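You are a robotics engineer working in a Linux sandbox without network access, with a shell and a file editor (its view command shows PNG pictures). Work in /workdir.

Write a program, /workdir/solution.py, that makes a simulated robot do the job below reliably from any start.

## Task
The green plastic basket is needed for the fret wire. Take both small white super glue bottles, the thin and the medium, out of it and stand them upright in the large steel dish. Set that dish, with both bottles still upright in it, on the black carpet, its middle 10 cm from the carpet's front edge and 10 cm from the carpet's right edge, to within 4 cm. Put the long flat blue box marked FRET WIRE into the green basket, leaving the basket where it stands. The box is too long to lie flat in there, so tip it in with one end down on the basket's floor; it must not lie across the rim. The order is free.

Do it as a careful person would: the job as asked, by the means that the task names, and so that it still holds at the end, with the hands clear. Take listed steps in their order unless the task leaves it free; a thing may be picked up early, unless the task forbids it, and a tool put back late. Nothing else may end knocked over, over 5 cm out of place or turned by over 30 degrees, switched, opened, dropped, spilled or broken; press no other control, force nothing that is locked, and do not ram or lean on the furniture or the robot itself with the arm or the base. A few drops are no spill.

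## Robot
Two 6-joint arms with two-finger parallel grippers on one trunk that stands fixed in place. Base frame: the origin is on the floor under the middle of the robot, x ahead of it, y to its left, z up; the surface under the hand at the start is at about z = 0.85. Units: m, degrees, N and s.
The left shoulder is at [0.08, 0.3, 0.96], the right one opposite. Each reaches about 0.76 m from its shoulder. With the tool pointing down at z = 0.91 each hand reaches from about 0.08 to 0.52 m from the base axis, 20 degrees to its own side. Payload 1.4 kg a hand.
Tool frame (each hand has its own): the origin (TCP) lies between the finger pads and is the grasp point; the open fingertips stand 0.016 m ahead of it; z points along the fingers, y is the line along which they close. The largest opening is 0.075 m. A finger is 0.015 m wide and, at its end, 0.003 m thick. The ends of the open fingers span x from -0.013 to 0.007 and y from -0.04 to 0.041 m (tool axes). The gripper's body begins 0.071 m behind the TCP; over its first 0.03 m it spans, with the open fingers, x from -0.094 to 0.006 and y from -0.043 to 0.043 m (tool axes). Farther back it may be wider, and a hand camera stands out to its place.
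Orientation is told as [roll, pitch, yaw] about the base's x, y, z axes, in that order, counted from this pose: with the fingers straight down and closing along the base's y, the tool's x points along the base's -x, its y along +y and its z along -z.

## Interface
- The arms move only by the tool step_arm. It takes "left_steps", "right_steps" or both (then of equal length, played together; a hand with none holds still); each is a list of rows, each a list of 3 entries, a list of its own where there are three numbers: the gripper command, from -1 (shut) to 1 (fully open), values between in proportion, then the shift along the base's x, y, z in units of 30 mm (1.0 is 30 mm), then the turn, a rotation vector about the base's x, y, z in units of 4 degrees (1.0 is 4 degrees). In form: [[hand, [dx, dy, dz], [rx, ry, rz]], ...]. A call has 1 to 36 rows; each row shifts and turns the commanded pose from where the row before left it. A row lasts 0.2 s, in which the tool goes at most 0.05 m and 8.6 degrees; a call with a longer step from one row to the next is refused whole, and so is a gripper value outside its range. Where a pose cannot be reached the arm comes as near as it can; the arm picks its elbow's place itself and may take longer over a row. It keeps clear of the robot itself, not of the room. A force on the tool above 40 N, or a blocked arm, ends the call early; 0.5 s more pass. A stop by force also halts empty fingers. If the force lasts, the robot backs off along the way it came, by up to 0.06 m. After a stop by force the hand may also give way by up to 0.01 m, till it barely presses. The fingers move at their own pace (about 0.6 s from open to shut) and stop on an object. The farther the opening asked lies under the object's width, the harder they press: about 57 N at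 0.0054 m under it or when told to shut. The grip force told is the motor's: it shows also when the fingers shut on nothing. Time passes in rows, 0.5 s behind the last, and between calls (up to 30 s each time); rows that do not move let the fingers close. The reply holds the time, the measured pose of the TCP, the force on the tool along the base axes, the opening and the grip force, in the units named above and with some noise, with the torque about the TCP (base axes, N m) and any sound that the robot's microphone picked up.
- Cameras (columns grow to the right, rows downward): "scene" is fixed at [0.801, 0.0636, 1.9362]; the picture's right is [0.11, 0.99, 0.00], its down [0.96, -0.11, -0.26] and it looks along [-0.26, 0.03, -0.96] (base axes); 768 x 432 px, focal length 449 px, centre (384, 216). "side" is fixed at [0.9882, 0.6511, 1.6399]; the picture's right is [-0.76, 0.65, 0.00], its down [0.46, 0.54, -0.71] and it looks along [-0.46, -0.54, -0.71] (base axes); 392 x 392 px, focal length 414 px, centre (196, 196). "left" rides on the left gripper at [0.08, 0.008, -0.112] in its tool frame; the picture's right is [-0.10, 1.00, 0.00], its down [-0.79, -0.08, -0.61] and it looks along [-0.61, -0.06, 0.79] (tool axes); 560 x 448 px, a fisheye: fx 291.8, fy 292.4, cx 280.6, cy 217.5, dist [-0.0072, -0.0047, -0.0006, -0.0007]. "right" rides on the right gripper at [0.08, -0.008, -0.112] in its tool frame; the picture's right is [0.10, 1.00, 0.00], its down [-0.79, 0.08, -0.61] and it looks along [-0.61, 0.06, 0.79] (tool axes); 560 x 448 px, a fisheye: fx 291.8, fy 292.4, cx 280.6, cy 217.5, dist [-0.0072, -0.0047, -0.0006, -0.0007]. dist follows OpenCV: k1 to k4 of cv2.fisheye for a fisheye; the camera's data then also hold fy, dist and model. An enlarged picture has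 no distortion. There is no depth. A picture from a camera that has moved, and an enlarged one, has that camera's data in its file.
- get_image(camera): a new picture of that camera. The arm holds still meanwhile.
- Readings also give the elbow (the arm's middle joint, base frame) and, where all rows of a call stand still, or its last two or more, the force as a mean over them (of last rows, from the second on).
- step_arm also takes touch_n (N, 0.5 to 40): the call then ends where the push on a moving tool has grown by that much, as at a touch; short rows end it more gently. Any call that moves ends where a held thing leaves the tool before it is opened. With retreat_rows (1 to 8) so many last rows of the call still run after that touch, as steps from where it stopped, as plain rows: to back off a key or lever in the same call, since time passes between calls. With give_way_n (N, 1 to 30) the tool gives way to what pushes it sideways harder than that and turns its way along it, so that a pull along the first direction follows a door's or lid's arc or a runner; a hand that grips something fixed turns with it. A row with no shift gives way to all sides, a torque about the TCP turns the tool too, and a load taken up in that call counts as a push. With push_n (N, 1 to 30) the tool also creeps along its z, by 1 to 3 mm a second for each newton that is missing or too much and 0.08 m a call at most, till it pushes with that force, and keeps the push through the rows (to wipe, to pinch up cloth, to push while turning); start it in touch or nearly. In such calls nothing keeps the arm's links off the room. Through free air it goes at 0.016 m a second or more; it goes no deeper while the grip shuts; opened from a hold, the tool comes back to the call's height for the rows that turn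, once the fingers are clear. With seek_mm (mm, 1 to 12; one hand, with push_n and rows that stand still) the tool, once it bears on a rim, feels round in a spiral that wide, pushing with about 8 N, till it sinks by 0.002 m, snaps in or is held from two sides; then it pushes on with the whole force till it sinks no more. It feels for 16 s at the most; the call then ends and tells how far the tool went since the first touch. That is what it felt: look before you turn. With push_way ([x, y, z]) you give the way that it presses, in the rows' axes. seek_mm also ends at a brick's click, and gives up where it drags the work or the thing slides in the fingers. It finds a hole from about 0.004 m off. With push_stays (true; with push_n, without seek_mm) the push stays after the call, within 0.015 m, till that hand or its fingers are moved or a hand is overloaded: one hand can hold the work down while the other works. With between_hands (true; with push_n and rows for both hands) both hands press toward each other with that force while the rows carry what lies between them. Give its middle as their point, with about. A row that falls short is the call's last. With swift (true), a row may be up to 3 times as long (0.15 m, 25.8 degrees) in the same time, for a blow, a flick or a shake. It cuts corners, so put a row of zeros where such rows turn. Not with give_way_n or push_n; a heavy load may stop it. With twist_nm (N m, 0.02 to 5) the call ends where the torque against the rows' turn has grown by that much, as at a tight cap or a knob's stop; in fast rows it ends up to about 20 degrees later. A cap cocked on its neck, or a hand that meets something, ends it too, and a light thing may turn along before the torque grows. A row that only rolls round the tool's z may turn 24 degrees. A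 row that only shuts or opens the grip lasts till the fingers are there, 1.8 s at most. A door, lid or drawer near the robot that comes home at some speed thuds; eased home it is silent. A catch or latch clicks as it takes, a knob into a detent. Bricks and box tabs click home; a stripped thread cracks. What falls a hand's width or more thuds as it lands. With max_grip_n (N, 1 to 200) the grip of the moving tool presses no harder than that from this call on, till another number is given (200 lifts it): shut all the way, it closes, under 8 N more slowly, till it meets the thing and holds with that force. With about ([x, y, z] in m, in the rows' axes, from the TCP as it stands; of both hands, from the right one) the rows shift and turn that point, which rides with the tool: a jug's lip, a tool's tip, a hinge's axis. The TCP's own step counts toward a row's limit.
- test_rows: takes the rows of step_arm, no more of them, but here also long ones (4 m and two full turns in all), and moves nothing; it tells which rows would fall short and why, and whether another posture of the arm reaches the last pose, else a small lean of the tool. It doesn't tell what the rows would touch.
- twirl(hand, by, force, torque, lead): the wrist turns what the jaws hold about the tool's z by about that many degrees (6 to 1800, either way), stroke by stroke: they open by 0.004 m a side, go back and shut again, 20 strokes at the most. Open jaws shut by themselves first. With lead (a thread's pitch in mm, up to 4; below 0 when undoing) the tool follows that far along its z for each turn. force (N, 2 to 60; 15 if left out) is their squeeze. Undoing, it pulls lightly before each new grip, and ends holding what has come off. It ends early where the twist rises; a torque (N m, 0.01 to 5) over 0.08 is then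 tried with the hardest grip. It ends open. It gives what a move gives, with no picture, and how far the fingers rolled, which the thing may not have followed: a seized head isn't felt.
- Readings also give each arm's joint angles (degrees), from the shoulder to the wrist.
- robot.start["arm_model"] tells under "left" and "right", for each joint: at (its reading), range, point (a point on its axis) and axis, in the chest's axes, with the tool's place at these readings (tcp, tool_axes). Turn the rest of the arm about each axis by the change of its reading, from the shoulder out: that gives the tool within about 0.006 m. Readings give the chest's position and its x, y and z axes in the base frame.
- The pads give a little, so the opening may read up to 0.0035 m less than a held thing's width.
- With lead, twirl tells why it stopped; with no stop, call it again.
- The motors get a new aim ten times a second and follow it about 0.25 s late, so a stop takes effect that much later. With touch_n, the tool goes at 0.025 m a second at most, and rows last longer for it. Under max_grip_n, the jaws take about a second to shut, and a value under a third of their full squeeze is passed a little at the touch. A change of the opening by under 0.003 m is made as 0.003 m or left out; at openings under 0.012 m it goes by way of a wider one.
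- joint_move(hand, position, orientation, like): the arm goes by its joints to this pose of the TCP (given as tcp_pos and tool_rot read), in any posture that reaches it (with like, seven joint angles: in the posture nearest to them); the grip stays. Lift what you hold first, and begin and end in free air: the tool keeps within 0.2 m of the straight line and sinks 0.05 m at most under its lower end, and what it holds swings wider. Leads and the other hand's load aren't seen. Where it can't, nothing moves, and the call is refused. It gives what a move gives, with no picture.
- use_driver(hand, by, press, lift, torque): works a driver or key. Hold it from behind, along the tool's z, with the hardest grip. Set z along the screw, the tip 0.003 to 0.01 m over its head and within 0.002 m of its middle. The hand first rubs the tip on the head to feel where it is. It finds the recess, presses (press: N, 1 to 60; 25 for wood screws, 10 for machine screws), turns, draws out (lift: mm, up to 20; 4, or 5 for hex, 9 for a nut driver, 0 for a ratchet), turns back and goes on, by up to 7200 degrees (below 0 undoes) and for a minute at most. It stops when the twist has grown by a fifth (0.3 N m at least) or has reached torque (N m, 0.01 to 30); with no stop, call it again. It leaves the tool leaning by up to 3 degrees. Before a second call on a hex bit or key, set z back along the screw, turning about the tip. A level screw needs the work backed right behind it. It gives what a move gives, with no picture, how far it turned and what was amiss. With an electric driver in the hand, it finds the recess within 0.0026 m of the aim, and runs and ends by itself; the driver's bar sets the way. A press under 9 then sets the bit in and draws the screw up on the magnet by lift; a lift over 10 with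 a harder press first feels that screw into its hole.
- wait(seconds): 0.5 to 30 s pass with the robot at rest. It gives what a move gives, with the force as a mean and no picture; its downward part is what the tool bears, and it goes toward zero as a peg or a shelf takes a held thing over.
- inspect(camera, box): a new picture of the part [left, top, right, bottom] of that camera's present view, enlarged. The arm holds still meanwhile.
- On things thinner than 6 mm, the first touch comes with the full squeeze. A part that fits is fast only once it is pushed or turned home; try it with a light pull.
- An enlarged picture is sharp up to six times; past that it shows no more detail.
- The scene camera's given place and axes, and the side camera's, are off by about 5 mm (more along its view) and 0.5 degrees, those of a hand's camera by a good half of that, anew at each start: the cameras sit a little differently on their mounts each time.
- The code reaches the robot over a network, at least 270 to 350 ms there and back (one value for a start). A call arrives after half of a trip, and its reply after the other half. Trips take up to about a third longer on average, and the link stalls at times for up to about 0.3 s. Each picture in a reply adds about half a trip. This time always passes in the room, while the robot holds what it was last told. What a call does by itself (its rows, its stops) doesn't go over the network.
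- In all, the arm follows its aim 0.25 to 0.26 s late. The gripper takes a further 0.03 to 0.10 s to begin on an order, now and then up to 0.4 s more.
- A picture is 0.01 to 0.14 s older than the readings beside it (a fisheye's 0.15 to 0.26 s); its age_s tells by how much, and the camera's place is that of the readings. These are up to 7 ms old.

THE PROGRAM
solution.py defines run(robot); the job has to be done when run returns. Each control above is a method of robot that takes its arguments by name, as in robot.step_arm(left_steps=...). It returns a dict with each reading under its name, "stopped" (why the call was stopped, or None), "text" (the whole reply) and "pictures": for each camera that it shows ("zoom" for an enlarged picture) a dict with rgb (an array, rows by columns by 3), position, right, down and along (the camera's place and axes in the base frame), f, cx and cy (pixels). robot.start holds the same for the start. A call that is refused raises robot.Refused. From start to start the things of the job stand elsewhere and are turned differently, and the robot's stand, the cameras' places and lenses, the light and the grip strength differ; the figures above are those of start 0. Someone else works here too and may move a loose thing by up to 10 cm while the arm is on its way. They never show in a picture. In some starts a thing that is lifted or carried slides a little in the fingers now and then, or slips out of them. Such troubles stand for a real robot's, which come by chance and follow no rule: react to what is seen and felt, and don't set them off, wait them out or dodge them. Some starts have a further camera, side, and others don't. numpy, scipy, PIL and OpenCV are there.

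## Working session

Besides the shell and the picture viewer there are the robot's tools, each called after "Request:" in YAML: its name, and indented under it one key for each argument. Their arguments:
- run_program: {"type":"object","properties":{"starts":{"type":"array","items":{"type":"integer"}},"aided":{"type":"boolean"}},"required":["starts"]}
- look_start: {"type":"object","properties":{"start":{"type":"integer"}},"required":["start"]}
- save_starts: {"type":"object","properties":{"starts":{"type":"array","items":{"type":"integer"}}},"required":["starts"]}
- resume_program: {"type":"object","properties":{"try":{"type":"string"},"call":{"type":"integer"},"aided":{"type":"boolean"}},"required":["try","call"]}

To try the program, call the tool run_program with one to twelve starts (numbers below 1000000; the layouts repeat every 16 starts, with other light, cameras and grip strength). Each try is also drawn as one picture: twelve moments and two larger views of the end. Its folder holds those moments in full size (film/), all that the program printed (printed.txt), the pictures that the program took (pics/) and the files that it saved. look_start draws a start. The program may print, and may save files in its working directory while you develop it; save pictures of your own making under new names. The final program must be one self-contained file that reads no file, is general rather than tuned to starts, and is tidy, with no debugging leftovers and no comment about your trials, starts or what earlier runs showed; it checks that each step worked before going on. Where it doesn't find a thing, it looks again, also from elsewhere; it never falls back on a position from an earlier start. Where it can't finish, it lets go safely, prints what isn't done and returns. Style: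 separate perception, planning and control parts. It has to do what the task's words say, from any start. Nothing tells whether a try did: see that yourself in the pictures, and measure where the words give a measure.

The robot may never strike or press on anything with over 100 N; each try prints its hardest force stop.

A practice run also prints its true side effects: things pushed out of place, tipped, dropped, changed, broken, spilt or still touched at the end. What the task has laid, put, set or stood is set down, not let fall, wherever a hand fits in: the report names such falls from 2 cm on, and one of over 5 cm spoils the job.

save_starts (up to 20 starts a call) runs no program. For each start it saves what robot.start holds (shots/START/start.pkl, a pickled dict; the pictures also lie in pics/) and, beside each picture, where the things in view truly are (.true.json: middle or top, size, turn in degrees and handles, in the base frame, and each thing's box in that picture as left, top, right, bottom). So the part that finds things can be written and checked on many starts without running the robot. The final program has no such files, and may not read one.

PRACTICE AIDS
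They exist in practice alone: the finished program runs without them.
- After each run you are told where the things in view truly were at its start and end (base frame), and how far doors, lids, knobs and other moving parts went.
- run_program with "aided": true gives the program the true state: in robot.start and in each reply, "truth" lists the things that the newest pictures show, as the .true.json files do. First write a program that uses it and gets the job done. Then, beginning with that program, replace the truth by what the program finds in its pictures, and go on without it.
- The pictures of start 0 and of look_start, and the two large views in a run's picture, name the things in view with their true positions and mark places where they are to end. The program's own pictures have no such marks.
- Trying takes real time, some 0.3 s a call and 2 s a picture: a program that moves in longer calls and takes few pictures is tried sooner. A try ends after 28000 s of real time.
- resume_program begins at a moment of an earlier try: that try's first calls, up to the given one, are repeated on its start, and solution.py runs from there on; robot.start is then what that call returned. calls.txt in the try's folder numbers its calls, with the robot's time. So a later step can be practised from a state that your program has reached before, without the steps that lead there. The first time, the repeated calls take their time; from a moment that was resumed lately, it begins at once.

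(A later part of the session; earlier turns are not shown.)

```bash
cd /workdir && wc -l dev/parts/*.py dev/*.py && cat dev/parts/a_common.py
```

```text
  265 dev/parts/a_common.py
  282 dev/parts/b_perception.py
  426 dev/parts/c_planning.py
  150 dev/parts/d_control.py
  115 dev/aided_task.py
   38 dev/ak.py
   42 dev/base.py
   39 dev/cam.py
   36 dev/kin.py
   27 dev/lab.py
   11 dev/p1.py
   23 dev/p2.py
   18 dev/p3.py
   27 dev/p4.py
   49 dev/p5.py
   12 dev/p6.py
   21 dev/t1.py
   25 dev/t2.py
   13 dev/t3.py
   29 dev/t4.py
   24 dev/t5.py
   20 dev/t6.py
   14 dev/t7.py
    5 dev/v1.py
    7 dev/v2.py
   10 dev/v3.py
    9 dev/v4.py
 1737 total
"""Move two glue bottles from a basket into a dish, set the dish on the carpet and
tip the fret wire box into the basket.

The file has five parts: geometry, perception, planning, control and the job itself.
Lengths are in metres and angles in radians unless a name says otherwise.
"""
from dataclasses import dataclass, replace
from itertools import permutations

import cv2
import numpy as np
from scipy import ndimage
from scipy.spatial.transform import Rotation

# ======================================================================================
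# Geometry: poses and the shapes of the things and of the hand
# ======================================================================================

BENCH_Z = 0.85
CARPET_THICKNESS = 0.006
GOAL_FROM_EDGES = 0.10
UP = np.array([0.0, 0.0, 1.0])
TOOL_DOWN = np.diag([-1.0, 1.0, -1.0])
FULL_OPENING = 0.075
DEG = np.pi / 180
X, Y, Z = 0, 1, 2


def turn(axis, angle):
    """Rotation matrices about one of the coordinate axes."""
    angle = np.asarray(angle, float)
    i, j = (axis + 1) % 3, (axis + 2) % 3
    rot = np.zeros(angle.shape + (3, 3))
    rot[..., axis, axis] = 1
    rot[..., i, i] = rot[..., j, j] = np.cos(angle)
    rot[..., j, i] = np.sin(angle)
    rot[..., i, j] = -np.sin(angle)
    return rot


def spin(vector):
    """The rotation matrix of a rotation vector."""
    return Rotation.from_rotvec(vector).as_matrix()


def spin_of(rot):
    """The rotation vector of a rotation matrix."""
    return Rotation.from_matrix(rot).as_rotvec()


def vec(x, y, z=0.0):
    """Stack coordinates, which may be arrays, into points."""
    return np.stack(np.broadcast_arrays(x, y, z), -1).astype(float)


def length(vectors):
    return np.linalg.norm(vectors, axis=-1)


def wrapped(angle, period=2 * np.pi):
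    return (angle + period / 2) % period - period / 2


class Pose:
    """A place and an orientation, or a whole array of them."""

    def __init__(self, pos=(0.0, 0.0, 0.0), rot=np.eye(3)):
        pos, rot = np.asarray(pos, float), np.asarray(rot, float)
        shape = np.broadcast_shapes(pos.shape[:-1], rot.shape[:-2])
        self.pos = np.broadcast_to(pos, shape + (3,))
        self.rot = np.broadcast_to(rot, shape + (3, 3))

    def __getitem__(self, index):
        return Pose(self.pos[index], self.rot[index])

    def __matmul__(self, other):
        return Pose(self.pos + (self.rot @ other.pos[..., None])[..., 0], self.rot @ other.rot)

    def inverse(self):
        back = np.swapaxes(self.rot, -1, -2)
        return Pose(-(back @ self.pos[..., None])[..., 0], back)

    def place(self, points):
        """Points given in this frame, told in the outer frame."""
        return points @ np.swapaxes(self.rot, -1, -2) + self.pos[..., None, :]

    def shifted(self, by):
        return Pose(self.pos + by, self.rot)

    def backed(self, distance):
        """Drawn back along its own z axis."""
        return self.shifted(-distance * self.rot[..., Z])

    @property
    def yaw(self):
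        return np.arctan2(self.rot[..., Y, X], self.rot[..., X, X])


def line(*stops):
    """Closely spaced poses along straight lines through the given poses."""
    pos, rot = [stops[0].pos[None]], [stops[0].rot[None]]
    for a, b in zip(stops, stops[1:]):
        swing = spin_of(b.rot @ a.rot.T)
        count = int(max(length(b.pos - a.pos) / 0.008, length(swing) / (3 * DEG))) + 1
        share = np.linspace(0, 1, count + 1)[1:, None]
        pos.append(a.pos + share * (b.pos - a.pos))
        rot.append(spin(share * swing) @ a.rot)
    return Pose(np.concatenate(pos), np.concatenate(rot))


def both(a, b):
    """Signed distance to the overlap of two regions that meet at right angles."""
    return np.hypot(np.maximum(a, 0), np.maximum(b, 0)) + np.minimum(np.maximum(a, b), 0)


def ring(radius, z, count):
    angle = np.arange(count) * 2 * np.pi / count
    return vec(radius * np.cos(angle), radius * np.sin(angle), z)


def grid(*axes):
    """Every combination of the given values, as one flat array for each axis."""
    return [values.ravel() for values in np.meshgrid(*axes, indexing="ij")]


def balls(points, radius):
    """Rows of x, y, z and radius: the form in which moving shapes are tested."""
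    return np.column_stack([points, np.broadcast_to(radius, len(points))])


@dataclass(eq=False)
class Thing:
    """A loose thing. Its frame lies in the middle of its underside, z up, x lengthwise."""

    pose: Pose

    @property
    def xy(self):
        return self.pose.pos[:2]

    def distance(self, points):
        """Signed distance from points in the base frame to the thing's surface."""
        local = (points - self.pose.pos) @ self.pose.rot
        return self.local_distance(local[..., X], local[..., Y], local[..., Z])


class Basket(Thing):
    NAME = "basket"
    LENGTH, WIDTH, HEIGHT, WALL, FLOOR, CORNER = 0.13, 0.10, 0.07, 0.003, 0.004, 0.008

    def encloses(self, points):
        """Whether points lie within the rim, as seen from above."""
        local = (points - self.pose.pos) @ self.pose.rot
        return (abs(local[..., X]) < self.LENGTH / 2) & (abs(local[..., Y]) < self.WIDTH / 2)

    def local_distance(self, x, y, z):
        outside = both(abs(x) - self.LENGTH / 2, abs(y) - self.WIDTH / 2)
        wall = both(abs(outside + self.WALL / 2) - self.WALL / 2, z - self.HEIGHT)
        return np.minimum(wall, both(outside, z - self.FLOOR))


class Dish(Thing):
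    NAME = "dish"
    RIM_RADIUS, FOOT_RADIUS, HEIGHT, WALL, FLOOR = 0.074, 0.064, 0.042, 0.005, 0.014
    BALLS = np.vstack([balls(ring(RIM_RADIUS - 0.004, HEIGHT - 0.004, 28), 0.004),
                       balls(ring(FOOT_RADIUS - 0.004, 0.004, 20), 0.004)])

    @classmethod
    def wall_radius(cls, z):
        """Radius of the middle of the flared wall."""
        return cls.FOOT_RADIUS + (cls.RIM_RADIUS - cls.FOOT_RADIUS) * z / cls.HEIGHT - cls.WALL / 2

    def encloses(self, points):
        """Whether points lie within the rim, as seen from above."""
        return length(points[..., :2] - self.xy) < self.RIM_RADIUS - 0.002

    def local_distance(self, x, y, z):
        radius = np.hypot(x, y)
        across = abs(radius - self.wall_radius(np.minimum(z, self.HEIGHT))) - self.WALL / 2
        return np.minimum(both(across, z - self.HEIGHT), both(radius - self.FOOT_RADIUS, z - self.FLOOR))


class Bottle(Thing):
    NAME = "bottle"
    RADIUS, HEIGHT = 0.014, 0.112
    STAGES = ((0.014, 0.0, 0.059), (0.0095, 0.059, 0.075), (0.004, 0.075, 0.112))
    BALLS = np.vstack([balls(ring(0.011, 0.003, 8), 0.003),
                       balls(vec(0, 0, [0.014, 0.03, 0.046]), 0.014),
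                       balls(vec(0, 0, [0.066, 0.083, 0.096, 0.108]), [0.0095, 0.005, 0.004, 0.004])])

    @property
    def upright(self):
        return self.pose.rot[Z, Z] > np.cos(20 * DEG)

    def local_distance(self, x, y, z):
        radius = np.hypot(x, y)
        return np.min([both(radius - r, np.maximum(low - z, z - high)) for r, low, high in self.STAGES], 0)


class Box(Thing):
    NAME = "box"
    LENGTH, WIDTH, HEIGHT = 0.16, 0.05, 0.014
    BALLS = balls(vec(*grid(np.linspace(-0.077, 0.077, 12), [-0.022, 0, 0.022], [0.003, 0.011])), 0.003)

    def local_distance(self, x, y, z):
        outside = both(abs(x) - self.LENGTH / 2, abs(y) - self.WIDTH / 2)
        return both(outside, abs(z - self.HEIGHT / 2) - self.HEIGHT / 2)


@dataclass
class Carpet:
    """The carpet's front right corner; x runs back along its right edge, y along its front."""

    pose: Pose

    @property
    def goal(self):
        return self.pose.place(vec([GOAL_FROM_EDGES], GOAL_FROM_EDGES))[0]

    def depth(self, points):
        """How far points lie inside the carpet's edges; negative beside it."""
        local = (points - self.pose.pos) @ self.pose.rot
        return -both(-local[..., X], -local[..., Y])

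    def ground(self, points):
        """Height of the bench or the carpet under points."""
        return BENCH_Z + CARPET_THICKNESS * (self.depth(points) > 0)


class Hand:
    """The gripper's shape in the tool frame."""

    TIP = 0.016
    FINGER_LENGTH = 0.105
    FRONT_EDGE = 0.007

    @staticmethod
    def back_edge(from_tip):
        return -0.003 - 0.63 * from_tip - 6.0 * np.maximum(from_tip - 0.06, 0) ** 2 * 2

    @staticmethod
    def thickness(from_tip):
        return 0.003 + 0.18 * from_tip

    @classmethod
    def fingers(cls, opening):
        rows = []
        for from_tip in (0.0015, 0.008, 0.016, 0.026, 0.037, 0.05, 0.065, 0.082, 0.098):
            radius = cls.thickness(from_tip) / 2
            back, front = cls.back_edge(from_tip) + radius, cls.FRONT_EDGE - radius
            x = np.linspace(back, front, int((front - back) / 0.016) + 2)
            for side in (-1, 1):
                rows.append(balls(vec(x, side * (opening / 2 + radius), cls.TIP - from_tip), radius))
        return np.vstack(rows)

    @classmethod
    def shape(cls, opening):
        palm = vec(*grid(np.linspace(-0.082, -0.006, 5), np.linspace(-0.033, 0.033, 5), [-0.083]))
        motor = vec(-0.044, 0, [-0.115, -0.145, -0.175])
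        stalk = vec(np.linspace(0.0, 0.07, 6), 0, np.linspace(-0.135, -0.126, 6))
        camera = vec([0.088], 0, -0.122)
        return np.vstack([cls.fingers(opening), balls(palm, 0.013), balls(motor, 0.034),
                          balls(stalk, 0.011), balls(camera, 0.021)])
```

```bash
cd /workdir && cat dev/parts/b_perception.py
```

```text
# ======================================================================================
# Perception: finding the things by fitting their outlines to the pictures
# ======================================================================================

def soft(value, width):
    """A soft step from 0 to 1 round value = 0."""
    return 0.5 + 0.5 * np.tanh(value / width)


class View:
    """A picture with its camera, its colour classes and its edges."""

    WOOD = np.log([154.0, 125.0, 87.0])

    def __init__(self, picture, balance=0.0):
        self.picture, self.balance = picture, balance
        self.camera = Pose(picture["position"], np.column_stack([picture[k] for k in ("right", "down", "along")]))
        self.rgb = cv2.GaussianBlur(picture["rgb"].astype(np.float32), (0, 0), 0.8)
        self.free = np.ones(self.rgb.shape[:2], np.float32)
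        self.fields = {}

    def pixels(self, points):
        """Pixels, as complex numbers, of points given in the camera's frame."""
        across, depth = points[..., X] + 1j * points[..., Y], points[..., Z]
        if "dist" in self.picture:
            angle = np.arctan2(abs(across), depth)
            flat = across / (abs(across) + 1e-9) * angle * np.polyval([*self.picture["dist"][::-1], 1], angle**2)
        else:
            flat = across / np.maximum(depth, 1e-3)
        f, cx, cy = (self.picture[k] for k in ("f", "cx", "cy"))
        return flat.real * f + cx - 0.5 + 1j * (flat.imag * self.picture.get("fy", f) + cy - 0.5)

    def project(self, points):
        return self.pixels((points - self.camera.pos) @ self.camera.rot)

    def scale(self, point):
        """Pixels to the metre at a point."""
        return self.picture["f"] / length(point - self.camera.pos)

    @staticmethod
    def sample(image, pixels):
        """An image's values at pixels; nought outside it."""
        flat = pixels.astype(np.complex64).ravel()
        padded = np.concatenate([flat, np.zeros(-len(flat) % 1024, np.complex64)])
        values = cv2.remap(image, padded.view(np.float32).reshape(-1, 1024, 2), None, cv2.INTER_LINEAR)
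        return values.reshape(len(padded), -1)[:len(flat)].reshape(pixels.shape + image.shape[2:])

    def hide(self, points, margin):
        """Leave out the part of the picture that the hull of these points covers."""
        pixels = self.project(points)
        hull = cv2.convexHull(np.column_stack([pixels.real, pixels.imag]).clip(-3000, 3000).astype(np.int32))
        cv2.fillConvexPoly(self.free, hull, 0)
        cv2.polylines(self.free, [hull], True, 0, 2 * margin)

    def bench_balance(self):
        """The camera's colour cast and brightness, as logarithms, judged by the wooden bench."""
        bench = vec(*grid(np.arange(0.36, 0.72, 0.005), np.arange(-0.5, 0.5, 0.005), [BENCH_Z]))
        seen = np.log(self.sample(self.rgb, self.project(bench)) + 6)
        wooden = (seen[:, 0] - seen[:, 2] > 0.3) & (seen[:, 0] > seen[:, 1]) & (seen[:, 1] > np.log(50))
        return np.median(seen[wooden], 0) - self.WOOD if wooden.sum() > 50 else 0.0

    def colour(self, name):
        """How much each pixel belongs to a colour class, from 0 to 1."""
        red, green, blue = np.moveaxis(np.log(self.rgb + 6) - np.float32(self.balance), -1, 0)
        brightness = green - self.WOOD[1]
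        greenness = soft(np.minimum(green - red - 0.12, green - blue - 0.1), 0.08)
        woodness = soft(np.minimum(red - blue - 0.27, 2 * (red - green)), 0.08)
        classes = {
            "green": lambda: greenness,
            "blue": lambda: soft(np.minimum(blue - red - 0.22, 2 * (blue - green) - 0.1), 0.1),
            "wood": lambda: woodness,
            "not wood": lambda: 1 - woodness,
            "dark": lambda: (1 - woodness) * (1 - greenness) * soft(-0.55 - brightness, 0.2),
            "pale": lambda: (1 - woodness) * soft(red - green + 0.2, 0.08) * soft(brightness + 0.75, 0.2),
        }
        return classes[name]().astype(np.float32)

    @staticmethod
    def gradient(image):
        return (cv2.Sobel(image, cv2.CV_32F, 1, 0) + 1j * cv2.Sobel(image, cv2.CV_32F, 0, 1)) / 8

    def edges(self):
        """Thin edges whose size tells how clear they are and whose phase is twice their normal's angle."""
        doubled = (self.gradient(2 * np.sqrt(self.rgb + 10)) ** 2).mean(-1)
        strength = np.sqrt(abs(doubled)).astype(np.float32)
        rows, columns = np.indices(strength.shape)
        here, step = columns + 1j * rows, np.exp(0.5j * np.angle(doubled))
        crest = strength >= np.maximum(self.sample(strength, here + step), self.sample(strength, here - step))
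        faint = 0.1 + 2 * np.median(strength)
        return crest * doubled / (strength**2 + faint**2) * np.maximum(abs(step.real), abs(step.imag))

    def evidence(self, cue, pixels, normals, blur):
        """How well an outline with these outward normals is borne out: 1 at best, 0 by chance."""
        blur = 2 ** (np.round(2 * np.log2(max(blur, 1.0))) / 2)
        if cue not in self.fields:
            field = self.edges() if cue == "edge" else -self.gradient(self.colour(cue))
            self.fields[cue] = np.dstack([field.real, field.imag]).astype(np.float32) * self.free[..., None]
        if (cue, blur) not in self.fields:
            width = blur if cue == "edge" else np.hypot(blur, 0.9)
            self.fields[cue, blur] = cv2.GaussianBlur(self.fields[cue], (0, 0), blur) * np.float32(2.5 * width)
        field = self.sample(self.fields[cue, blur], pixels)
        phase = normals**2 if cue == "edge" else normals
        return field[..., 0] * phase.real + field[..., 1] * phase.imag


class Frustum:
    """A convex body between two level rings, each given by its height, half sizes and corner radius."""

    def __init__(self, low, high, spacing):
        half_x, half_y, corner = high[1:]
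        arc = np.linspace(0, 1, max(int(np.pi / 2 * corner / spacing), 3) + 1)
        angle, sign_x, sign_y = [], [], []
        for quarter, (a, b) in enumerate(((1, 1), (-1, 1), (-1, -1), (1, -1))):
            count = int(2 * ((half_y if quarter % 2 else half_x) - corner) / spacing)
            slide = np.linspace(1, -1, count + 2)[1:-1]
            angle += [(quarter + arc) * np.pi / 2, np.full(count, (quarter + 1) * np.pi / 2)]
            sign_x += [np.full(len(arc), a), a * (np.ones(count) if quarter % 2 else slide)]
            sign_y += [np.full(len(arc), b), b * (slide if quarter % 2 else np.ones(count))]
        angle, sign_x, sign_y = map(np.concatenate, (angle, sign_x, sign_y))
        self.low, self.high = (vec(sign_x * (x - r) + r * np.cos(angle), sign_y * (y - r) + r * np.sin(angle), z)
                               for z, x, y, r in (low, high))
        spans = length(np.roll(self.high, -1, 0) - np.roll(self.high, 1, 0)) / 2
        self.along = vec(-np.sin(angle), np.cos(angle)) * spans[:, None]
        self.normal = np.cross(self.along, self.high - self.low)
        self.rungs = (np.arange(max(int((high[0] - low[0]) / spacing), 1)) + 0.5)[:, None]

    @classmethod
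    def round(cls, low_z, low_radius, high_z, high_radius, spacing):
        return cls((low_z,) + (low_radius,) * 3, (high_z,) + (high_radius,) * 3, spacing)

    def facing(self, eye):
        return eye @ self.normal.T > (self.low * self.normal).sum(-1)

    def rim(self, eye, upper):
        """Points, strokes, sense (0 inside the silhouette) and visibility of one ring."""
        points, sign = (self.high, 1.0) if upper else (self.low, -1.0)
        facing, over = self.facing(eye), sign * (eye[..., Z, None] - points[:, Z]) > 0
        shape = facing.shape + (3,)
        return (np.broadcast_to(points, shape), np.broadcast_to(self.along, shape),
                sign * (over * 1.0 - facing), over | facing)

    def flanks(self, eye):
        """The same for the two lines where the side turns away from the eye."""
        facing = self.facing(eye) * 1.0
        change = facing - np.roll(facing, -1, -1)
        parts = []
        for sign in (1.0, -1.0):
            index = (sign * change).argmax(-1)
            low, step = self.low[index, None], (self.high - self.low)[index, None] / len(self.rungs)
            points = low + self.rungs * step
            seen = np.broadcast_to(change.any(-1)[..., None], points.shape[:-1])
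            parts.append((points, np.broadcast_to(step, points.shape), sign * seen, seen))
        return parts

    def outline(self, eye):
        return [self.rim(eye, True), self.rim(eye, False), *self.flanks(eye)]


class Looks:
    """What a kind of thing looks like: its bodies, its colour and how telling that colour is."""

    def __init__(self, colour, colour_weight, *bodies):
        self.colour, self.colour_weight, self.bodies = colour, colour_weight, bodies

    def parts(self, eye):
        return [part for body in self.bodies for part in body.outline(eye)]

    def outline(self, eye):
        points, strokes, sense, seen = zip(*self.parts(eye))
        return np.concatenate(points, -2), np.concatenate(strokes, -2), np.concatenate(sense, -1), np.concatenate(seen, -1)


class DishLooks(Looks):
    """The outer wall mirrors the bench, so only the rim bounds the colour; the floor's edge shows, too."""

    def parts(self, eye):
        wall, inside = self.bodies
        rim, *rest = wall.outline(eye)
        points, strokes, sense, _ = inside.rim(eye, False)
        floor = (points, strokes, sense, ~hidden_by(Dish(Pose()), points, eye))
        return [(*rim[:2], np.ones(rim[2].shape), rim[3])] + [(p, s, 0 * k, v) for p, s, k, v in rest + [floor]]


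def hidden_by(vessel, points, eye):
    """Whether the wall of the basket or the dish lies between points and the eye."""
    rise = vessel.pose.pos[Z] + vessel.HEIGHT - points[..., Z]
    ray = eye[..., None, :] - points
    crossing = points + ray * (rise / np.maximum(ray[..., Z], 1e-6))[..., None]
    return (rise > 0) & (vessel.encloses(points) != vessel.encloses(crossing))


LOOKS = {
    Basket: Looks("green", 0.7, Frustum((0.0, 0.0627, 0.0485, 0.005), (0.0695, 0.065, 0.05, 0.007), 0.005)),
    Dish: DishLooks("not wood", 0.3, Frustum.round(0.015, 0.066, 0.0423, 0.0743, 0.006),
                    Frustum.round(0.0135, 0.063, 0.042, 0.072, 0.006)),
    Bottle: Looks("pale", 0.3, Frustum.round(0.0, 0.0143, 0.0525, 0.0143, 0.005),
                  Frustum.round(0.0585, 0.0097, 0.074, 0.0097, 0.005),
                  Frustum.round(0.074, 0.0038, 0.1115, 0.0026, 0.005)),
    Box: Looks("blue", 0.6, Frustum((0.0, 0.0793, 0.0246, 0.0005), (0.0133, 0.0793, 0.0246, 0.0005), 0.005)),
}


class Trace:
    """A thing's outline in a view, for a pose of the thing and of the camera, or arrays of them."""

    def __init__(self, view, thing, camera, vessels=()):
        self.view, self.looks = view, LOOKS[type(thing)]
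        self.in_camera = camera.inverse() @ thing.pose
        self.points, strokes, sense, seen = self.looks.outline(self.in_camera.inverse().pos)
        for vessel in vessels:
            seen = seen & ~hidden_by(vessel, thing.pose.place(self.points), camera.pos)
        self.pixels = view.pixels(self.in_camera.place(self.points))
        tangents = view.pixels(self.in_camera.place(self.points + 0.1 * strokes)) - self.pixels
        self.scale = view.picture["f"] / np.median(length(self.in_camera.pos))
        self.normals = 1j * tangents / (abs(tangents) + 1e-9) * np.where(sense < 0, -1, 1)
        self.weights = 10 * abs(tangents) / self.scale * seen * view.sample(view.free, self.pixels)
        self.bounding = sense != 0

    def evidence(self, blur, offsets=0.0):
        """The evidence at each point of the outline, moved outward by offsets; both are in metres."""
        pixels = self.pixels + offsets * self.scale * self.normals
        edge, colour = (self.view.evidence(cue, pixels, self.normals, blur * self.scale)
                        for cue in ("edge", self.looks.colour))
        share = self.looks.colour_weight
        return (1 - share) * edge.clip(-1, 1) + share * colour.clip(-1, 1) * self.bounding

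    def score(self, blur):
        """The length of outline that is borne out, less a share of all that ought to show."""
        return ((self.evidence(blur) - 0.15) * self.weights).sum(-1)

    def quality(self):
        """The share of the visible outline along which there is clear evidence close by."""
        near = self.evidence(0.0005, np.linspace(-0.0012, 0.0012, 5)[:, None]).max(0)
        return ((near > 0.22) * self.weights).sum() / (self.weights.sum() + 0.01)


class Fit:
    """Adjusts parameters until the outlines of things lie on the edges in pictures.

    arrange(parameters) gives, for each sighting, the view, the thing, the camera's pose and the
    vessels that may hide the thing. The parameters are expected within spread of their centre.
    """

    def __init__(self, arrange, spread, centre=None):
        self.arrange, self.spread = arrange, np.array(spread, float)
        self.centre = centre

    def traces(self, values):
        return [Trace(*sighting) for sighting in self.arrange(values)]

    def score(self, values, blur):
        total = sum(trace.score(blur) for trace in self.traces(values))
        return total if self.centre is None else total - 0.004 * length((values - self.centre) / self.spread) ** 2

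    def refine(self, start, reach):
        """Search across the outlines, first within reach and then ever closer."""
        values, centre = np.array(start, float), start if self.centre is None else self.centre
        for reach in np.append(np.geomspace(reach, 0.0007, int(2 * np.log2(reach / 0.0005)) + 1), 0.0007):
            rows, pulls = [np.eye(len(values))], [(centre - values) / self.spread]
            nudged = self.arrange(values + np.diag(self.spread) * 1e-3)
            for trace, (view, thing, camera, _) in zip(self.traces(values), nudged):
                moved = view.pixels((camera.inverse() @ thing.pose).place(trace.points)) - trace.pixels
                slopes = (moved * trace.normals.conj()).real.T * 1e3 / trace.scale
                offsets = np.linspace(-2.5, 2.5, 21)[:, None] * reach
                votes = np.maximum(trace.evidence(reach / 3, offsets), 0) ** 3 * np.exp(-0.5 * (offsets / reach) ** 2)
                total = votes.sum(0) + 1e-9
                trust = np.sqrt(trace.weights / 0.015 * total / (total + 0.1)) / (0.0003 + 0.3 * reach)
                rows.append(slopes * trust[:, None])
                pulls.append((votes * offsets).sum(0) / total * trust)
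            values += self.spread * np.linalg.lstsq(np.vstack(rows), np.concatenate(pulls), rcond=None)[0]
        return values

    def best(self, starts, blur, tries=4):
        """Refine the most promising of many starts, and give the best outcome with its score."""
        scores = np.concatenate([self.score(part, blur) for part in np.array_split(starts, len(starts) // 2000 + 1)])
        outcomes = []
        while len(outcomes) < tries and np.isfinite(scores.max()):
            start = starts[scores.argmax()]
            scores[length((starts - start) / self.spread) < 0.7] = -np.inf
            outcomes.append(self.refine(start, 1.2 * blur))
        scores = [self.score(values, 0.0007) for values in outcomes]
        return outcomes[np.argmax(scores)], max(scores)
```

```bash
cd /workdir && cat dev/parts/c_planning.py
```

```text
# ======================================================================================
# Planning: kinematics, clearance, grasps and paths
# ======================================================================================

BOTTLE_OPENING, DISH_OPENING, BOX_OPENING, BOX_RELEASE_OPENING = 0.043, 0.036, 0.075, 0.06
DISH_FLARE = 20 * DEG
DISH_CARRY_HEIGHT = 0.022
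STANDOFF = 0.07


class Kinematics:
    """Closed-form kinematics of one arm, measured off the robot's arm model.

    The six angles are heading, shoulder, elbow bend, wrist pitch, wrist yaw and roll.
    """

    LEAST_BEND = 12 * DEG

    def __init__(self, model, chest):
        moving = [i for i, (low, high) in enumerate(model["range"]) if high > low]
        at, ranges = np.radians(model["at"])[moving], np.radians(model["range"])[moving]
        point, axis = np.array(model["point"])[moving] + chest, np.array(model["axis"])[moving]
        tool = Pose(np.array(model["tcp"]) + chest, np.array(model["tool_axes"]).T)
        wrist = point[5] + axis[5] * ((point[4] - point[5]) @ axis[5])
        self.base = np.array([point[0, X], point[0, Y], point[1, Z]])
        self.offset, self.upper = length(point[1] - self.base), length(point[2] - point[1])
        self.fore, self.neck = length(point[3] - point[2]), length(wrist - point[3])
        self.wrist = tool.rot.T @ (wrist - tool.pos)
        back = -tool.rot[:, Z]
        sense = np.sign([axis[0, Z], 1, 1, 1, axis[4] @ np.cross(axis[3], back), axis[5] @ back])
        self.limits = np.sort(self.joints(tool)[:, None] + sense[:, None] * (ranges - at[:, None]))
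        self.limits[2, 0] = self.LEAST_BEND

    def joints(self, tool):
        """Joint angles for tool poses; a pose out of reach gets a negative elbow bend."""
        wrist = tool.pos + tool.rot @ self.wrist - self.base
        heading = np.arctan2(wrist[..., Y], wrist[..., X])
        rot = turn(Z, -heading) @ tool.rot @ TOOL_DOWN
        pitch = np.arctan2(rot[..., X, Z], rot[..., Z, Z])
        yaw = np.arcsin(np.clip(-rot[..., Y, Z], -1, 1))
        roll = np.arctan2(rot[..., Y, X], rot[..., Y, Y])
        out = length(wrist[..., :2]) - self.offset + self.neck * np.sin(pitch)
        up = wrist[..., Z] + self.neck * np.cos(pitch)
        cosine = (out**2 + up**2 - self.upper**2 - self.fore**2) / (2 * self.upper * self.fore)
        bend = np.arccos(np.clip(cosine, -1, 1)) - np.maximum(cosine - 1, 0)
        shoulder = np.arctan2(out, up) - np.arctan2(self.fore * np.sin(bend), self.upper + self.fore * np.cos(bend))
        return np.stack([heading, shoulder, bend, np.pi + pitch - shoulder - bend, yaw, roll], -1)

    def tool(self, joints):
        heading, shoulder, bend, nod, yaw, roll = np.moveaxis(joints, -1, 0)
        pitch = shoulder + bend + nod - np.pi
        out = self.upper * np.sin(shoulder) + self.fore * np.sin(shoulder + bend) - self.neck * np.sin(pitch)
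        up = self.upper * np.cos(shoulder) + self.fore * np.cos(shoulder + bend) - self.neck * np.cos(pitch)
        rot = turn(Z, heading) @ turn(Y, pitch) @ turn(X, yaw) @ turn(Z, roll) @ TOOL_DOWN
        wrist = vec((out + self.offset) * np.cos(heading), (out + self.offset) * np.sin(heading), up)
        return Pose(self.base + wrist - rot @ self.wrist, rot)

    def spare(self, joints):
        """The angle by which the tightest joint stays inside its range."""
        return np.minimum(joints - self.limits[:, 0], self.limits[:, 1] - joints).min(-1)

    def reach(self, *tools):
        """The least spare angle over several poses, or several arrays of poses."""
        return np.min(np.broadcast_arrays(*[self.spare(self.joints(tool)) for tool in tools]), 0)

    @property
    def parked(self):
        """Joint angles that swing the arm aside, out of the scene camera's way."""
        return np.radians([np.sign(self.base[Y]) * 80, 5, 85, 65, 0, 0])


@dataclass
class Room:
    """What a moving hand has to keep clear of."""

    carpet: Carpet
    things: list

    def without(self, *things):
        return Room(self.carpet, [thing for thing in self.things if thing not in things])

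    def clearance(self, poses, shape, ground=True):
        """Least gap between a shape of balls at each pose and the things and the ground."""
        points = poses.place(shape[:, :3])
        gap = points[..., Z] - self.carpet.ground(points) if ground else np.full(points.shape[:-1], 1.0)
        for thing in self.things:
            near = (abs(points - thing.pose.pos) < 0.16).all(-1)
            gap[near] = np.minimum(gap[near], thing.distance(points[near]))
        return (gap - shape[:, 3]).min(-1)


def in_hand(thing, grip):
    """The balls of a held thing in the tool frame; grip is the tool's pose on the thing."""
    return balls(grip.inverse().place(thing.BALLS[:, :3]), thing.BALLS[:, 3])


def shortfall(value, ample):
    """A rating that is 0 where a value is ample and falls, ever faster, to -1 where it is nil."""
    return -np.maximum(1 - value / ample, 0) ** 2


def reach_merit(spare):
    return np.where(spare > 3 * DEG, 2 * shortfall(spare, 18 * DEG), -np.inf)


def rate(kin, room, shape, *tools, ground=True):
    """Merit of arrays of tool poses that belong together; minus infinity if one is impossible."""
    rating = reach_merit(kin.reach(*tools))
    able = np.isfinite(rating)
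    if able.any():
        gap = np.min([room.clearance(tool[able], shape, ground) for tool in tools], 0)
        rating[able] += np.where(gap > 0, 5 * shortfall(gap, 0.015), -np.inf)
    return rating


def joint_line(*stops):
    """Closely spaced joint angles along straight lines through the given ones."""
    parts = [stops[0][None]]
    for a, b in zip(stops, stops[1:]):
        parts.append(np.linspace(a, b, int(abs(b - a).max() / (1.5 * DEG)) + 2)[1:])
    return np.concatenate(parts)


def free_path(kin, room, shape, start, end):
    """The lowest joint path from start to end that stays clear of everything, or None."""
    def lifted(joints, height):
        tool = kin.tool(joints)
        straight = kin.joints(line(tool, tool.shifted(height * UP)))
        straight = straight[:max(1, np.argmax(np.append(kin.spare(straight), -1) < 2 * DEG))]
        missing = tool.pos[Z] + height - kin.tool(straight[-1]).pos[Z]
        swung = straight[-1] - [0, missing / length(tool.pos - kin.base), 0, 0, 0, 0]
        return np.concatenate([straight, joint_line(straight[-1], swung)[1:]])

    ends = kin.tool(np.array([start, end]))
    end_gaps = room.clearance(ends, shape)
    heights = (0, 0.02, 0.04, 0.07, 0.11, 0.16)
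    for first, last in sorted(zip(*grid(heights, heights)), key=sum):
        rise, fall = lifted(start, first), lifted(end, last)[::-1]
        path = np.concatenate([rise, joint_line(rise[-1], fall[0])[1:-1], fall])
        tools = kin.tool(path)
        from_ends = length(tools.pos[:, None] - ends.pos)
        needed = np.minimum(0.025, (end_gaps - 0.004 + 0.2 * from_ends).min(-1))
        if (room.clearance(tools, shape) > needed).all():
            return path
    return None


@dataclass
class Transfer:
    """One arm takes a thing at start by a grip (the tool's pose on it) and sets it at goal."""

    side: str
    grip: Pose
    start: Pose
    goal: Pose
    merit: float
    route: Pose = None


# ---- bottles -------------------------------------------------------------------------

BOTTLE_GRIP_HEIGHT = 0.048


def bottle_lift(room, bottle):
    """How far the bottle has to rise to clear the walls round it."""
    foot = bottle.pose.place(Bottle.BALLS[:, :3])[:, Z].min() - 0.003
    walls = [thing.pose.pos[Z] + thing.HEIGHT for thing in room.things
             if isinstance(thing, (Basket, Dish)) and length(thing.xy - bottle.xy) < 0.1]
    return max(walls + [foot + 0.02]) + 0.016 - foot


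def bottle_hover(tool):
    """Where the hand waits above a bottle's place, clear of its nozzle or of the dish's rim."""
    return tool.backed(0.03).shifted(0.055 * UP)


def bottle_grips(arms, room, bottle):
    """For each arm and each pitch of the hand, the best grip on the bottle's body and its merit."""
    others, shape = room.without(bottle), Hand.shape(BOTTLE_OPENING)
    headings = turn(Z, np.arange(0, 360, 5) * DEG)
    for side, kin in arms.items():
        for pitch in np.arange(20, 61, 5) * DEG:
            grips = Pose(BOTTLE_GRIP_HEIGHT * UP, headings @ turn(Y, -pitch) @ TOOL_DOWN)
            tools = bottle.pose @ grips
            rating = rate(kin, others, shape, tools, tools.shifted(0.02 * UP), bottle_hover(tools),
                          tools.shifted(bottle_lift(room, bottle) * UP))
            if np.isfinite(rating.max()):
                yield side, grips[rating.argmax()], rating.max() - 0.8 * abs(pitch - 30 * DEG)


def filling_merits(arms, room, bottles, places):
    """How well the bottles can be taken, in the given order, and stood in a dish at each place."""
    spots = Pose(places[:, None] + Dish.FLOOR * UP, turn(Z, np.arange(0, 360, 20) * DEG))
    total = np.zeros(len(places))
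    for bottle in bottles:
        best = np.full(len(places), -np.inf)
        for side, grip, rating in bottle_grips(arms, room, bottle):
            tools = spots @ grip
            best = np.maximum(best, rating + reach_merit(arms[side].reach(tools, bottle_hover(tools)).max(-1)))
        total += best
        room = room.without(bottle)
    return total


def filling_merit(arms, room, bottles, places):
    """The same for the better order."""
    return np.max([filling_merits(arms, room, order, places) for order in permutations(bottles)], 0)


def next_bottle(arms, room, bottles, dish):
    return max(permutations(bottles), key=lambda order: filling_merits(arms, room, order, dish.pose.pos[None])[0])[0]


def bottle_goals(kin, room, dish, grip, keep_free):
    """Rate places and headings for standing the bottle in the dish; returns the best."""
    around, heading = grid(np.arange(0, 360, 20) * DEG, np.arange(0, 360, 15) * DEG)
    spots = dish.pose.pos + vec(0.029 * np.cos(around), 0.029 * np.sin(around), Dish.FLOOR)
    goals = Pose(spots, turn(Z, heading))
    tools = goals @ grip
    rating = rate(kin, room, Hand.shape(BOTTLE_OPENING), tools, bottle_hover(tools), tools.shifted(0.045 * UP))
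    gap = room.without(dish).clearance(goals, Bottle.BALLS, ground=False)
    rating += np.where(gap > 0.006, 3 * shortfall(gap, 0.03), -np.inf)
    if keep_free is not None:
        gap = (length(goals.place(Bottle.BALLS[:, :3])[:, :, None] - keep_free[:, :3])
               - Bottle.BALLS[:, 3, None] - keep_free[:, 3]).min((1, 2))
        rating += 2 * shortfall(gap, 0.028)
    best = rating.argmax()
    return goals[best], rating[best]


def plan_bottle(arms, room, bottle, dish, keep_free):
    """The best way to stand a bottle in the dish, leaving the balls keep_free untouched."""
    plans = []
    for side, grip, rating in bottle_grips(arms, room, bottle):
        goal, goal_rating = bottle_goals(arms[side], room.without(bottle), dish, grip, keep_free)
        plans.append(Transfer(side, grip, bottle.pose, goal, rating + goal_rating))
    return best_of(plans)


def best_of(plans):
    return max((plan for plan in plans if plan and np.isfinite(plan.merit)), key=lambda plan: plan.merit, default=None)


# ---- the dish ------------------------------------------------------------------------

DISH_TILTS = np.arange(0, 56, 5) * DEG
DISH_YAWS = np.arange(0, 360, 10) * DEG


def dish_grip(tilt, sense):
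    """A pinch on the wall at the dish's +x side, tilted along the wall by tilt."""
    rot = turn(Y, DISH_FLARE) @ turn(Z, -sense * np.pi / 2) @ turn(Y, -tilt) @ TOOL_DOWN
    tip = rot @ np.array([Hand.FRONT_EDGE, 0, Hand.TIP])
    z = Dish.FLOOR + 0.005 - tip[Z]
    return Pose([Dish.wall_radius(z), 0, z], rot)


def dish_hover(tool):
    """Where the open fingers wait, above the rim, before and after holding the dish."""
    return tool.backed(0.035).shifted(0.03 * UP)


def dish_stations(kin, room, grip, places):
    """Merit of gripping the dish at each place (rows), from each direction (columns)."""
    tools = Pose(places[:, None], turn(Z, DISH_YAWS)) @ grip
    return rate(kin, room, Hand.shape(DISH_OPENING), tools, dish_hover(tools), tools.shifted(0.03 * UP))


def dish_route(kin, room, grip, start, end):
    """Poses along which the dish goes low from start to end, round what is in the way.

    Returns the route and its risk, which grows with its height and length, or None.
    """
    shape = np.vstack([Hand.shape(Dish.WALL), in_hand(Dish, grip)])
    lowest = max(start.pos[Z], end.pos[Z]) + DISH_CARRY_HEIGHT
    a, b = vec(*start.pos[:2], lowest), vec(*end.pos[:2], lowest)
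    share = np.linspace(0, 1, 31)[:, None]
    across, along = grid(np.arange(-0.36, 0.37, 0.04), [-0.3, 0, 0.3])
    bows = across[:, None] * np.cross(UP, b - a) / max(length(b - a), 1e-3) + along[:, None] * (b - a)
    places = a + share * (b - a) + 2 * share * (1 - share) * bows[:, None]
    routes = Pose(places, turn(Z, start.yaw + share[:, 0] * wrapped(end.yaw - start.yaw)))
    routes = routes[kin.reach(routes @ grip).min(-1) > 2 * DEG]
    if not len(routes.pos):
        return None
    tools = routes @ grip
    end_gaps = room.clearance(tools[0, [0, -1]], shape)
    needed = np.minimum(0.016, (end_gaps - 0.002 + 0.15 * length(routes.pos[..., None, :] - [a, b])).min(-1))
    rises = np.zeros(needed.shape)
    blocked = np.ones(needed.shape, bool)
    for rise in (0.0, 0.007, 0.015, 0.025, 0.04, 0.06, 0.085, 0.12):
        rises[blocked] = rise
        blocked[blocked] = room.clearance(tools[blocked].shifted(rise * UP), shape) < needed[blocked]
    apart = length(routes.pos[:, :, None] - routes.pos[:, None])
    rises = np.maximum((rises[:, None] - 0.5 * np.maximum(apart - 0.02, 0)).max(-1), 0)
    routes = routes.shifted(rises[..., None] * UP)
    risk = 25 * rises.max(-1) + 1.5 * length(np.diff(routes.pos, axis=1)).sum(-1)
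    risk[blocked.any(-1) | (kin.reach(routes @ grip).min(-1) < 2 * DEG)] = np.inf
    return (routes[risk.argmin()], risk.min()) if np.isfinite(risk.min()) else None


def dish_options(arms):
    """Every arm with every grip on the dish, and how much that grip is liked."""
    for side, kin in arms.items():
        for tilt, sense in zip(*grid(DISH_TILTS, (-1, 1))):
            yield side, kin, dish_grip(tilt, sense), -1.5 * abs(tilt - 15 * DEG)


def plan_dish(arms, room, dish, load, places, bonus, caution, tries=8):
    """The best way to carry the dish with its load to one of the places, each with its bonus."""
    around, away = room.without(dish), room.without(dish, *load)
    swing = abs(wrapped(DISH_YAWS[:, None] - DISH_YAWS))
    plans = []
    for side, kin, grip, liking in dish_options(arms):
        at_end = dish_stations(kin, away, grip, places) + bonus[:, None]
        if np.isfinite(at_end).any():
            at_start = dish_stations(kin, around, grip, dish.pose.pos[None])[0]
            total = at_start[:, None, None] + at_end - 0.3 * swing[:, None] + liking
            first, place, last = np.unravel_index(total.argmax(), total.shape)
            start = Pose(dish.pose.pos, turn(Z, DISH_YAWS[first]))
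            plans.append(Transfer(side, grip, start, Pose(places[place], turn(Z, DISH_YAWS[last])), total.max()))
    best = None
    for plan in sorted(plans, key=lambda plan: -plan.merit)[:tries]:
        if np.isfinite(plan.merit) and (best is None or plan.merit > best.merit):
            found = dish_route(arms[plan.side], away, plan.grip, plan.start, plan.goal)
            if found:
                best = best_of([best, replace(plan, route=found[0], merit=plan.merit - caution * found[1])])
    return best


def goal_places(arms, carpet):
    """The goal, and places a little short of it that are easier to reach, with a penalty each."""
    short = np.arange(0.005, 0.026, 0.005)
    places, penalties = [carpet.goal[None]], [[0.0]]
    for kin in arms.values():
        inward = vec(*(kin.base - carpet.goal)[:2])
        places.append(carpet.goal + short[:, None] * inward / length(inward))
        penalties.append(-(short / 0.016) ** 2)
    return np.vstack(places), np.concatenate(penalties)


def plan_dish_to_goal(arms, room, dish, load, tries=8):
    return plan_dish(arms, room, dish, load, *goal_places(arms, room.carpet), caution=1.0, tries=tries)


def plan_dish_staging(arms, room, dish, bottles, bare):
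    """Carry the dish to one of the bare places from which it can be filled and taken to the goal.

    The merit counts the filling and the way on to the goal, too.
    """
    load = [bottle for bottle in bottles if stands_in(bottle, dish)]
    later = room.without(dish, *bottles)
    gap = room.without(dish, *load).clearance(Pose(bare), Dish.BALLS, ground=False)
    waiting = [bottle for bottle in bottles if bottle not in load]
    comfort = filling_merit(arms, room.without(dish, *load), waiting, bare) + 3 * shortfall(gap, 0.04)
    usable = np.isfinite(comfort) & (gap > 0.012)
    places, comfort = bare[usable], comfort[usable]
    goals, penalties = goal_places(arms, room.carpet)
    onward, hither = np.full((2, len(places)), -np.inf)
    for _, kin, grip, liking in dish_options(arms):
        at_goal = (dish_stations(kin, later, grip, goals).max(-1) + penalties).max()
        at_start = dish_stations(kin, room.without(dish), grip, dish.pose.pos[None]).max()
        if np.isfinite(max(at_goal, at_start)):
            between = dish_stations(kin, later, grip, places).max(-1) + liking
            onward, hither = np.maximum(onward, between + at_goal), np.maximum(hither, between + at_start)
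    promise = comfort + onward + hither - 1.5 * length(places - room.carpet.goal)
    plans = []
    while np.isfinite(promise).any() and len(plans) < 10:
        index = promise.argmax()
        promise[length(places - places[index]) < 0.045] = -np.inf
        final = plan_dish_to_goal(arms, later, Dish(Pose(places[index])), [], tries=4)
        bonus = np.array([comfort[index] + final.merit]) if final else None
        plans.append(final and plan_dish(arms, room, dish, load, places[[index]], bonus, 1.0 if load else 0.4))
    return best_of(plans)


def stands_in(bottle, dish):
    return bottle.upright and length(bottle.xy - dish.xy) < Dish.FOOT_RADIUS


# ---- the box -------------------------------------------------------------------------

BOX_LIFT = 0.04
BOX_HOVER = 0.088


def box_grip(along, facing, lean):
    """A pinch across the box, whose -x end is the one that will go down."""
    rot = turn(Z, facing) @ turn(Y, -lean) @ TOOL_DOWN
    tips = np.array([[Hand.FRONT_EDGE, 0, Hand.TIP], [Hand.back_edge(0.0), 0, Hand.TIP]])
    return Pose([along, 0, 0.002 - (tips @ rot.T)[:, Z].min()], rot)


def box_rest(basket, quarter):
    """The box with one end on the basket's floor and its underside just over the facing rim."""
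    inner = (Basket.WIDTH if quarter % 2 else Basket.LENGTH) - 2 * Basket.WALL
    run = inner - 0.021
    slope = np.arctan2(Basket.HEIGHT - Basket.FLOOR, run) + 3 * DEG
    foot = Pose([inner / 2 - run, 0, Basket.FLOOR], turn(Y, -slope))
    return basket.pose @ Pose(rot=turn(Z, quarter * np.pi / 2)) @ foot @ Pose([Box.LENGTH / 2, 0, 0])


def plan_box(arms, room, box, basket):
    """The best way to take the flat box and tip it into the basket."""
    others = room.without(box)
    along, facing, lean = grid([0.0, 0.015, 0.03], [0, np.pi], np.arange(-20, 46, 5) * DEG)
    grips = [box_grip(*values) for values in zip(along, facing, lean)]
    grips = Pose([grip.pos for grip in grips], [grip.rot for grip in grips])
    liking = -1.2 * abs(lean - 5 * DEG) - 8 * abs(along - 0.015)
    plans = []
    for side, kin in arms.items():
        for flip in (0, np.pi):
            start = box.pose @ Pose(rot=turn(Z, flip))
            tools = start @ grips
            at_start = rate(kin, others, Hand.shape(BOX_OPENING), tools, tools.backed(STANDOFF),
                            tools.shifted(BOX_LIFT * UP), ground=False)
            for quarter in range(4):
                goal = box_rest(basket, quarter)
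                tools = goal @ grips
                at_goal = rate(kin, others, Hand.shape(BOX_RELEASE_OPENING), tools,
                               tools.backed(STANDOFF), tools.shifted(BOX_HOVER * UP))
                total = at_start + at_goal + liking - 0.5 * (quarter % 2)
                plans.append(Transfer(side, grips[total.argmax()], start, goal, total.max()))
    return best_of(plans)
```

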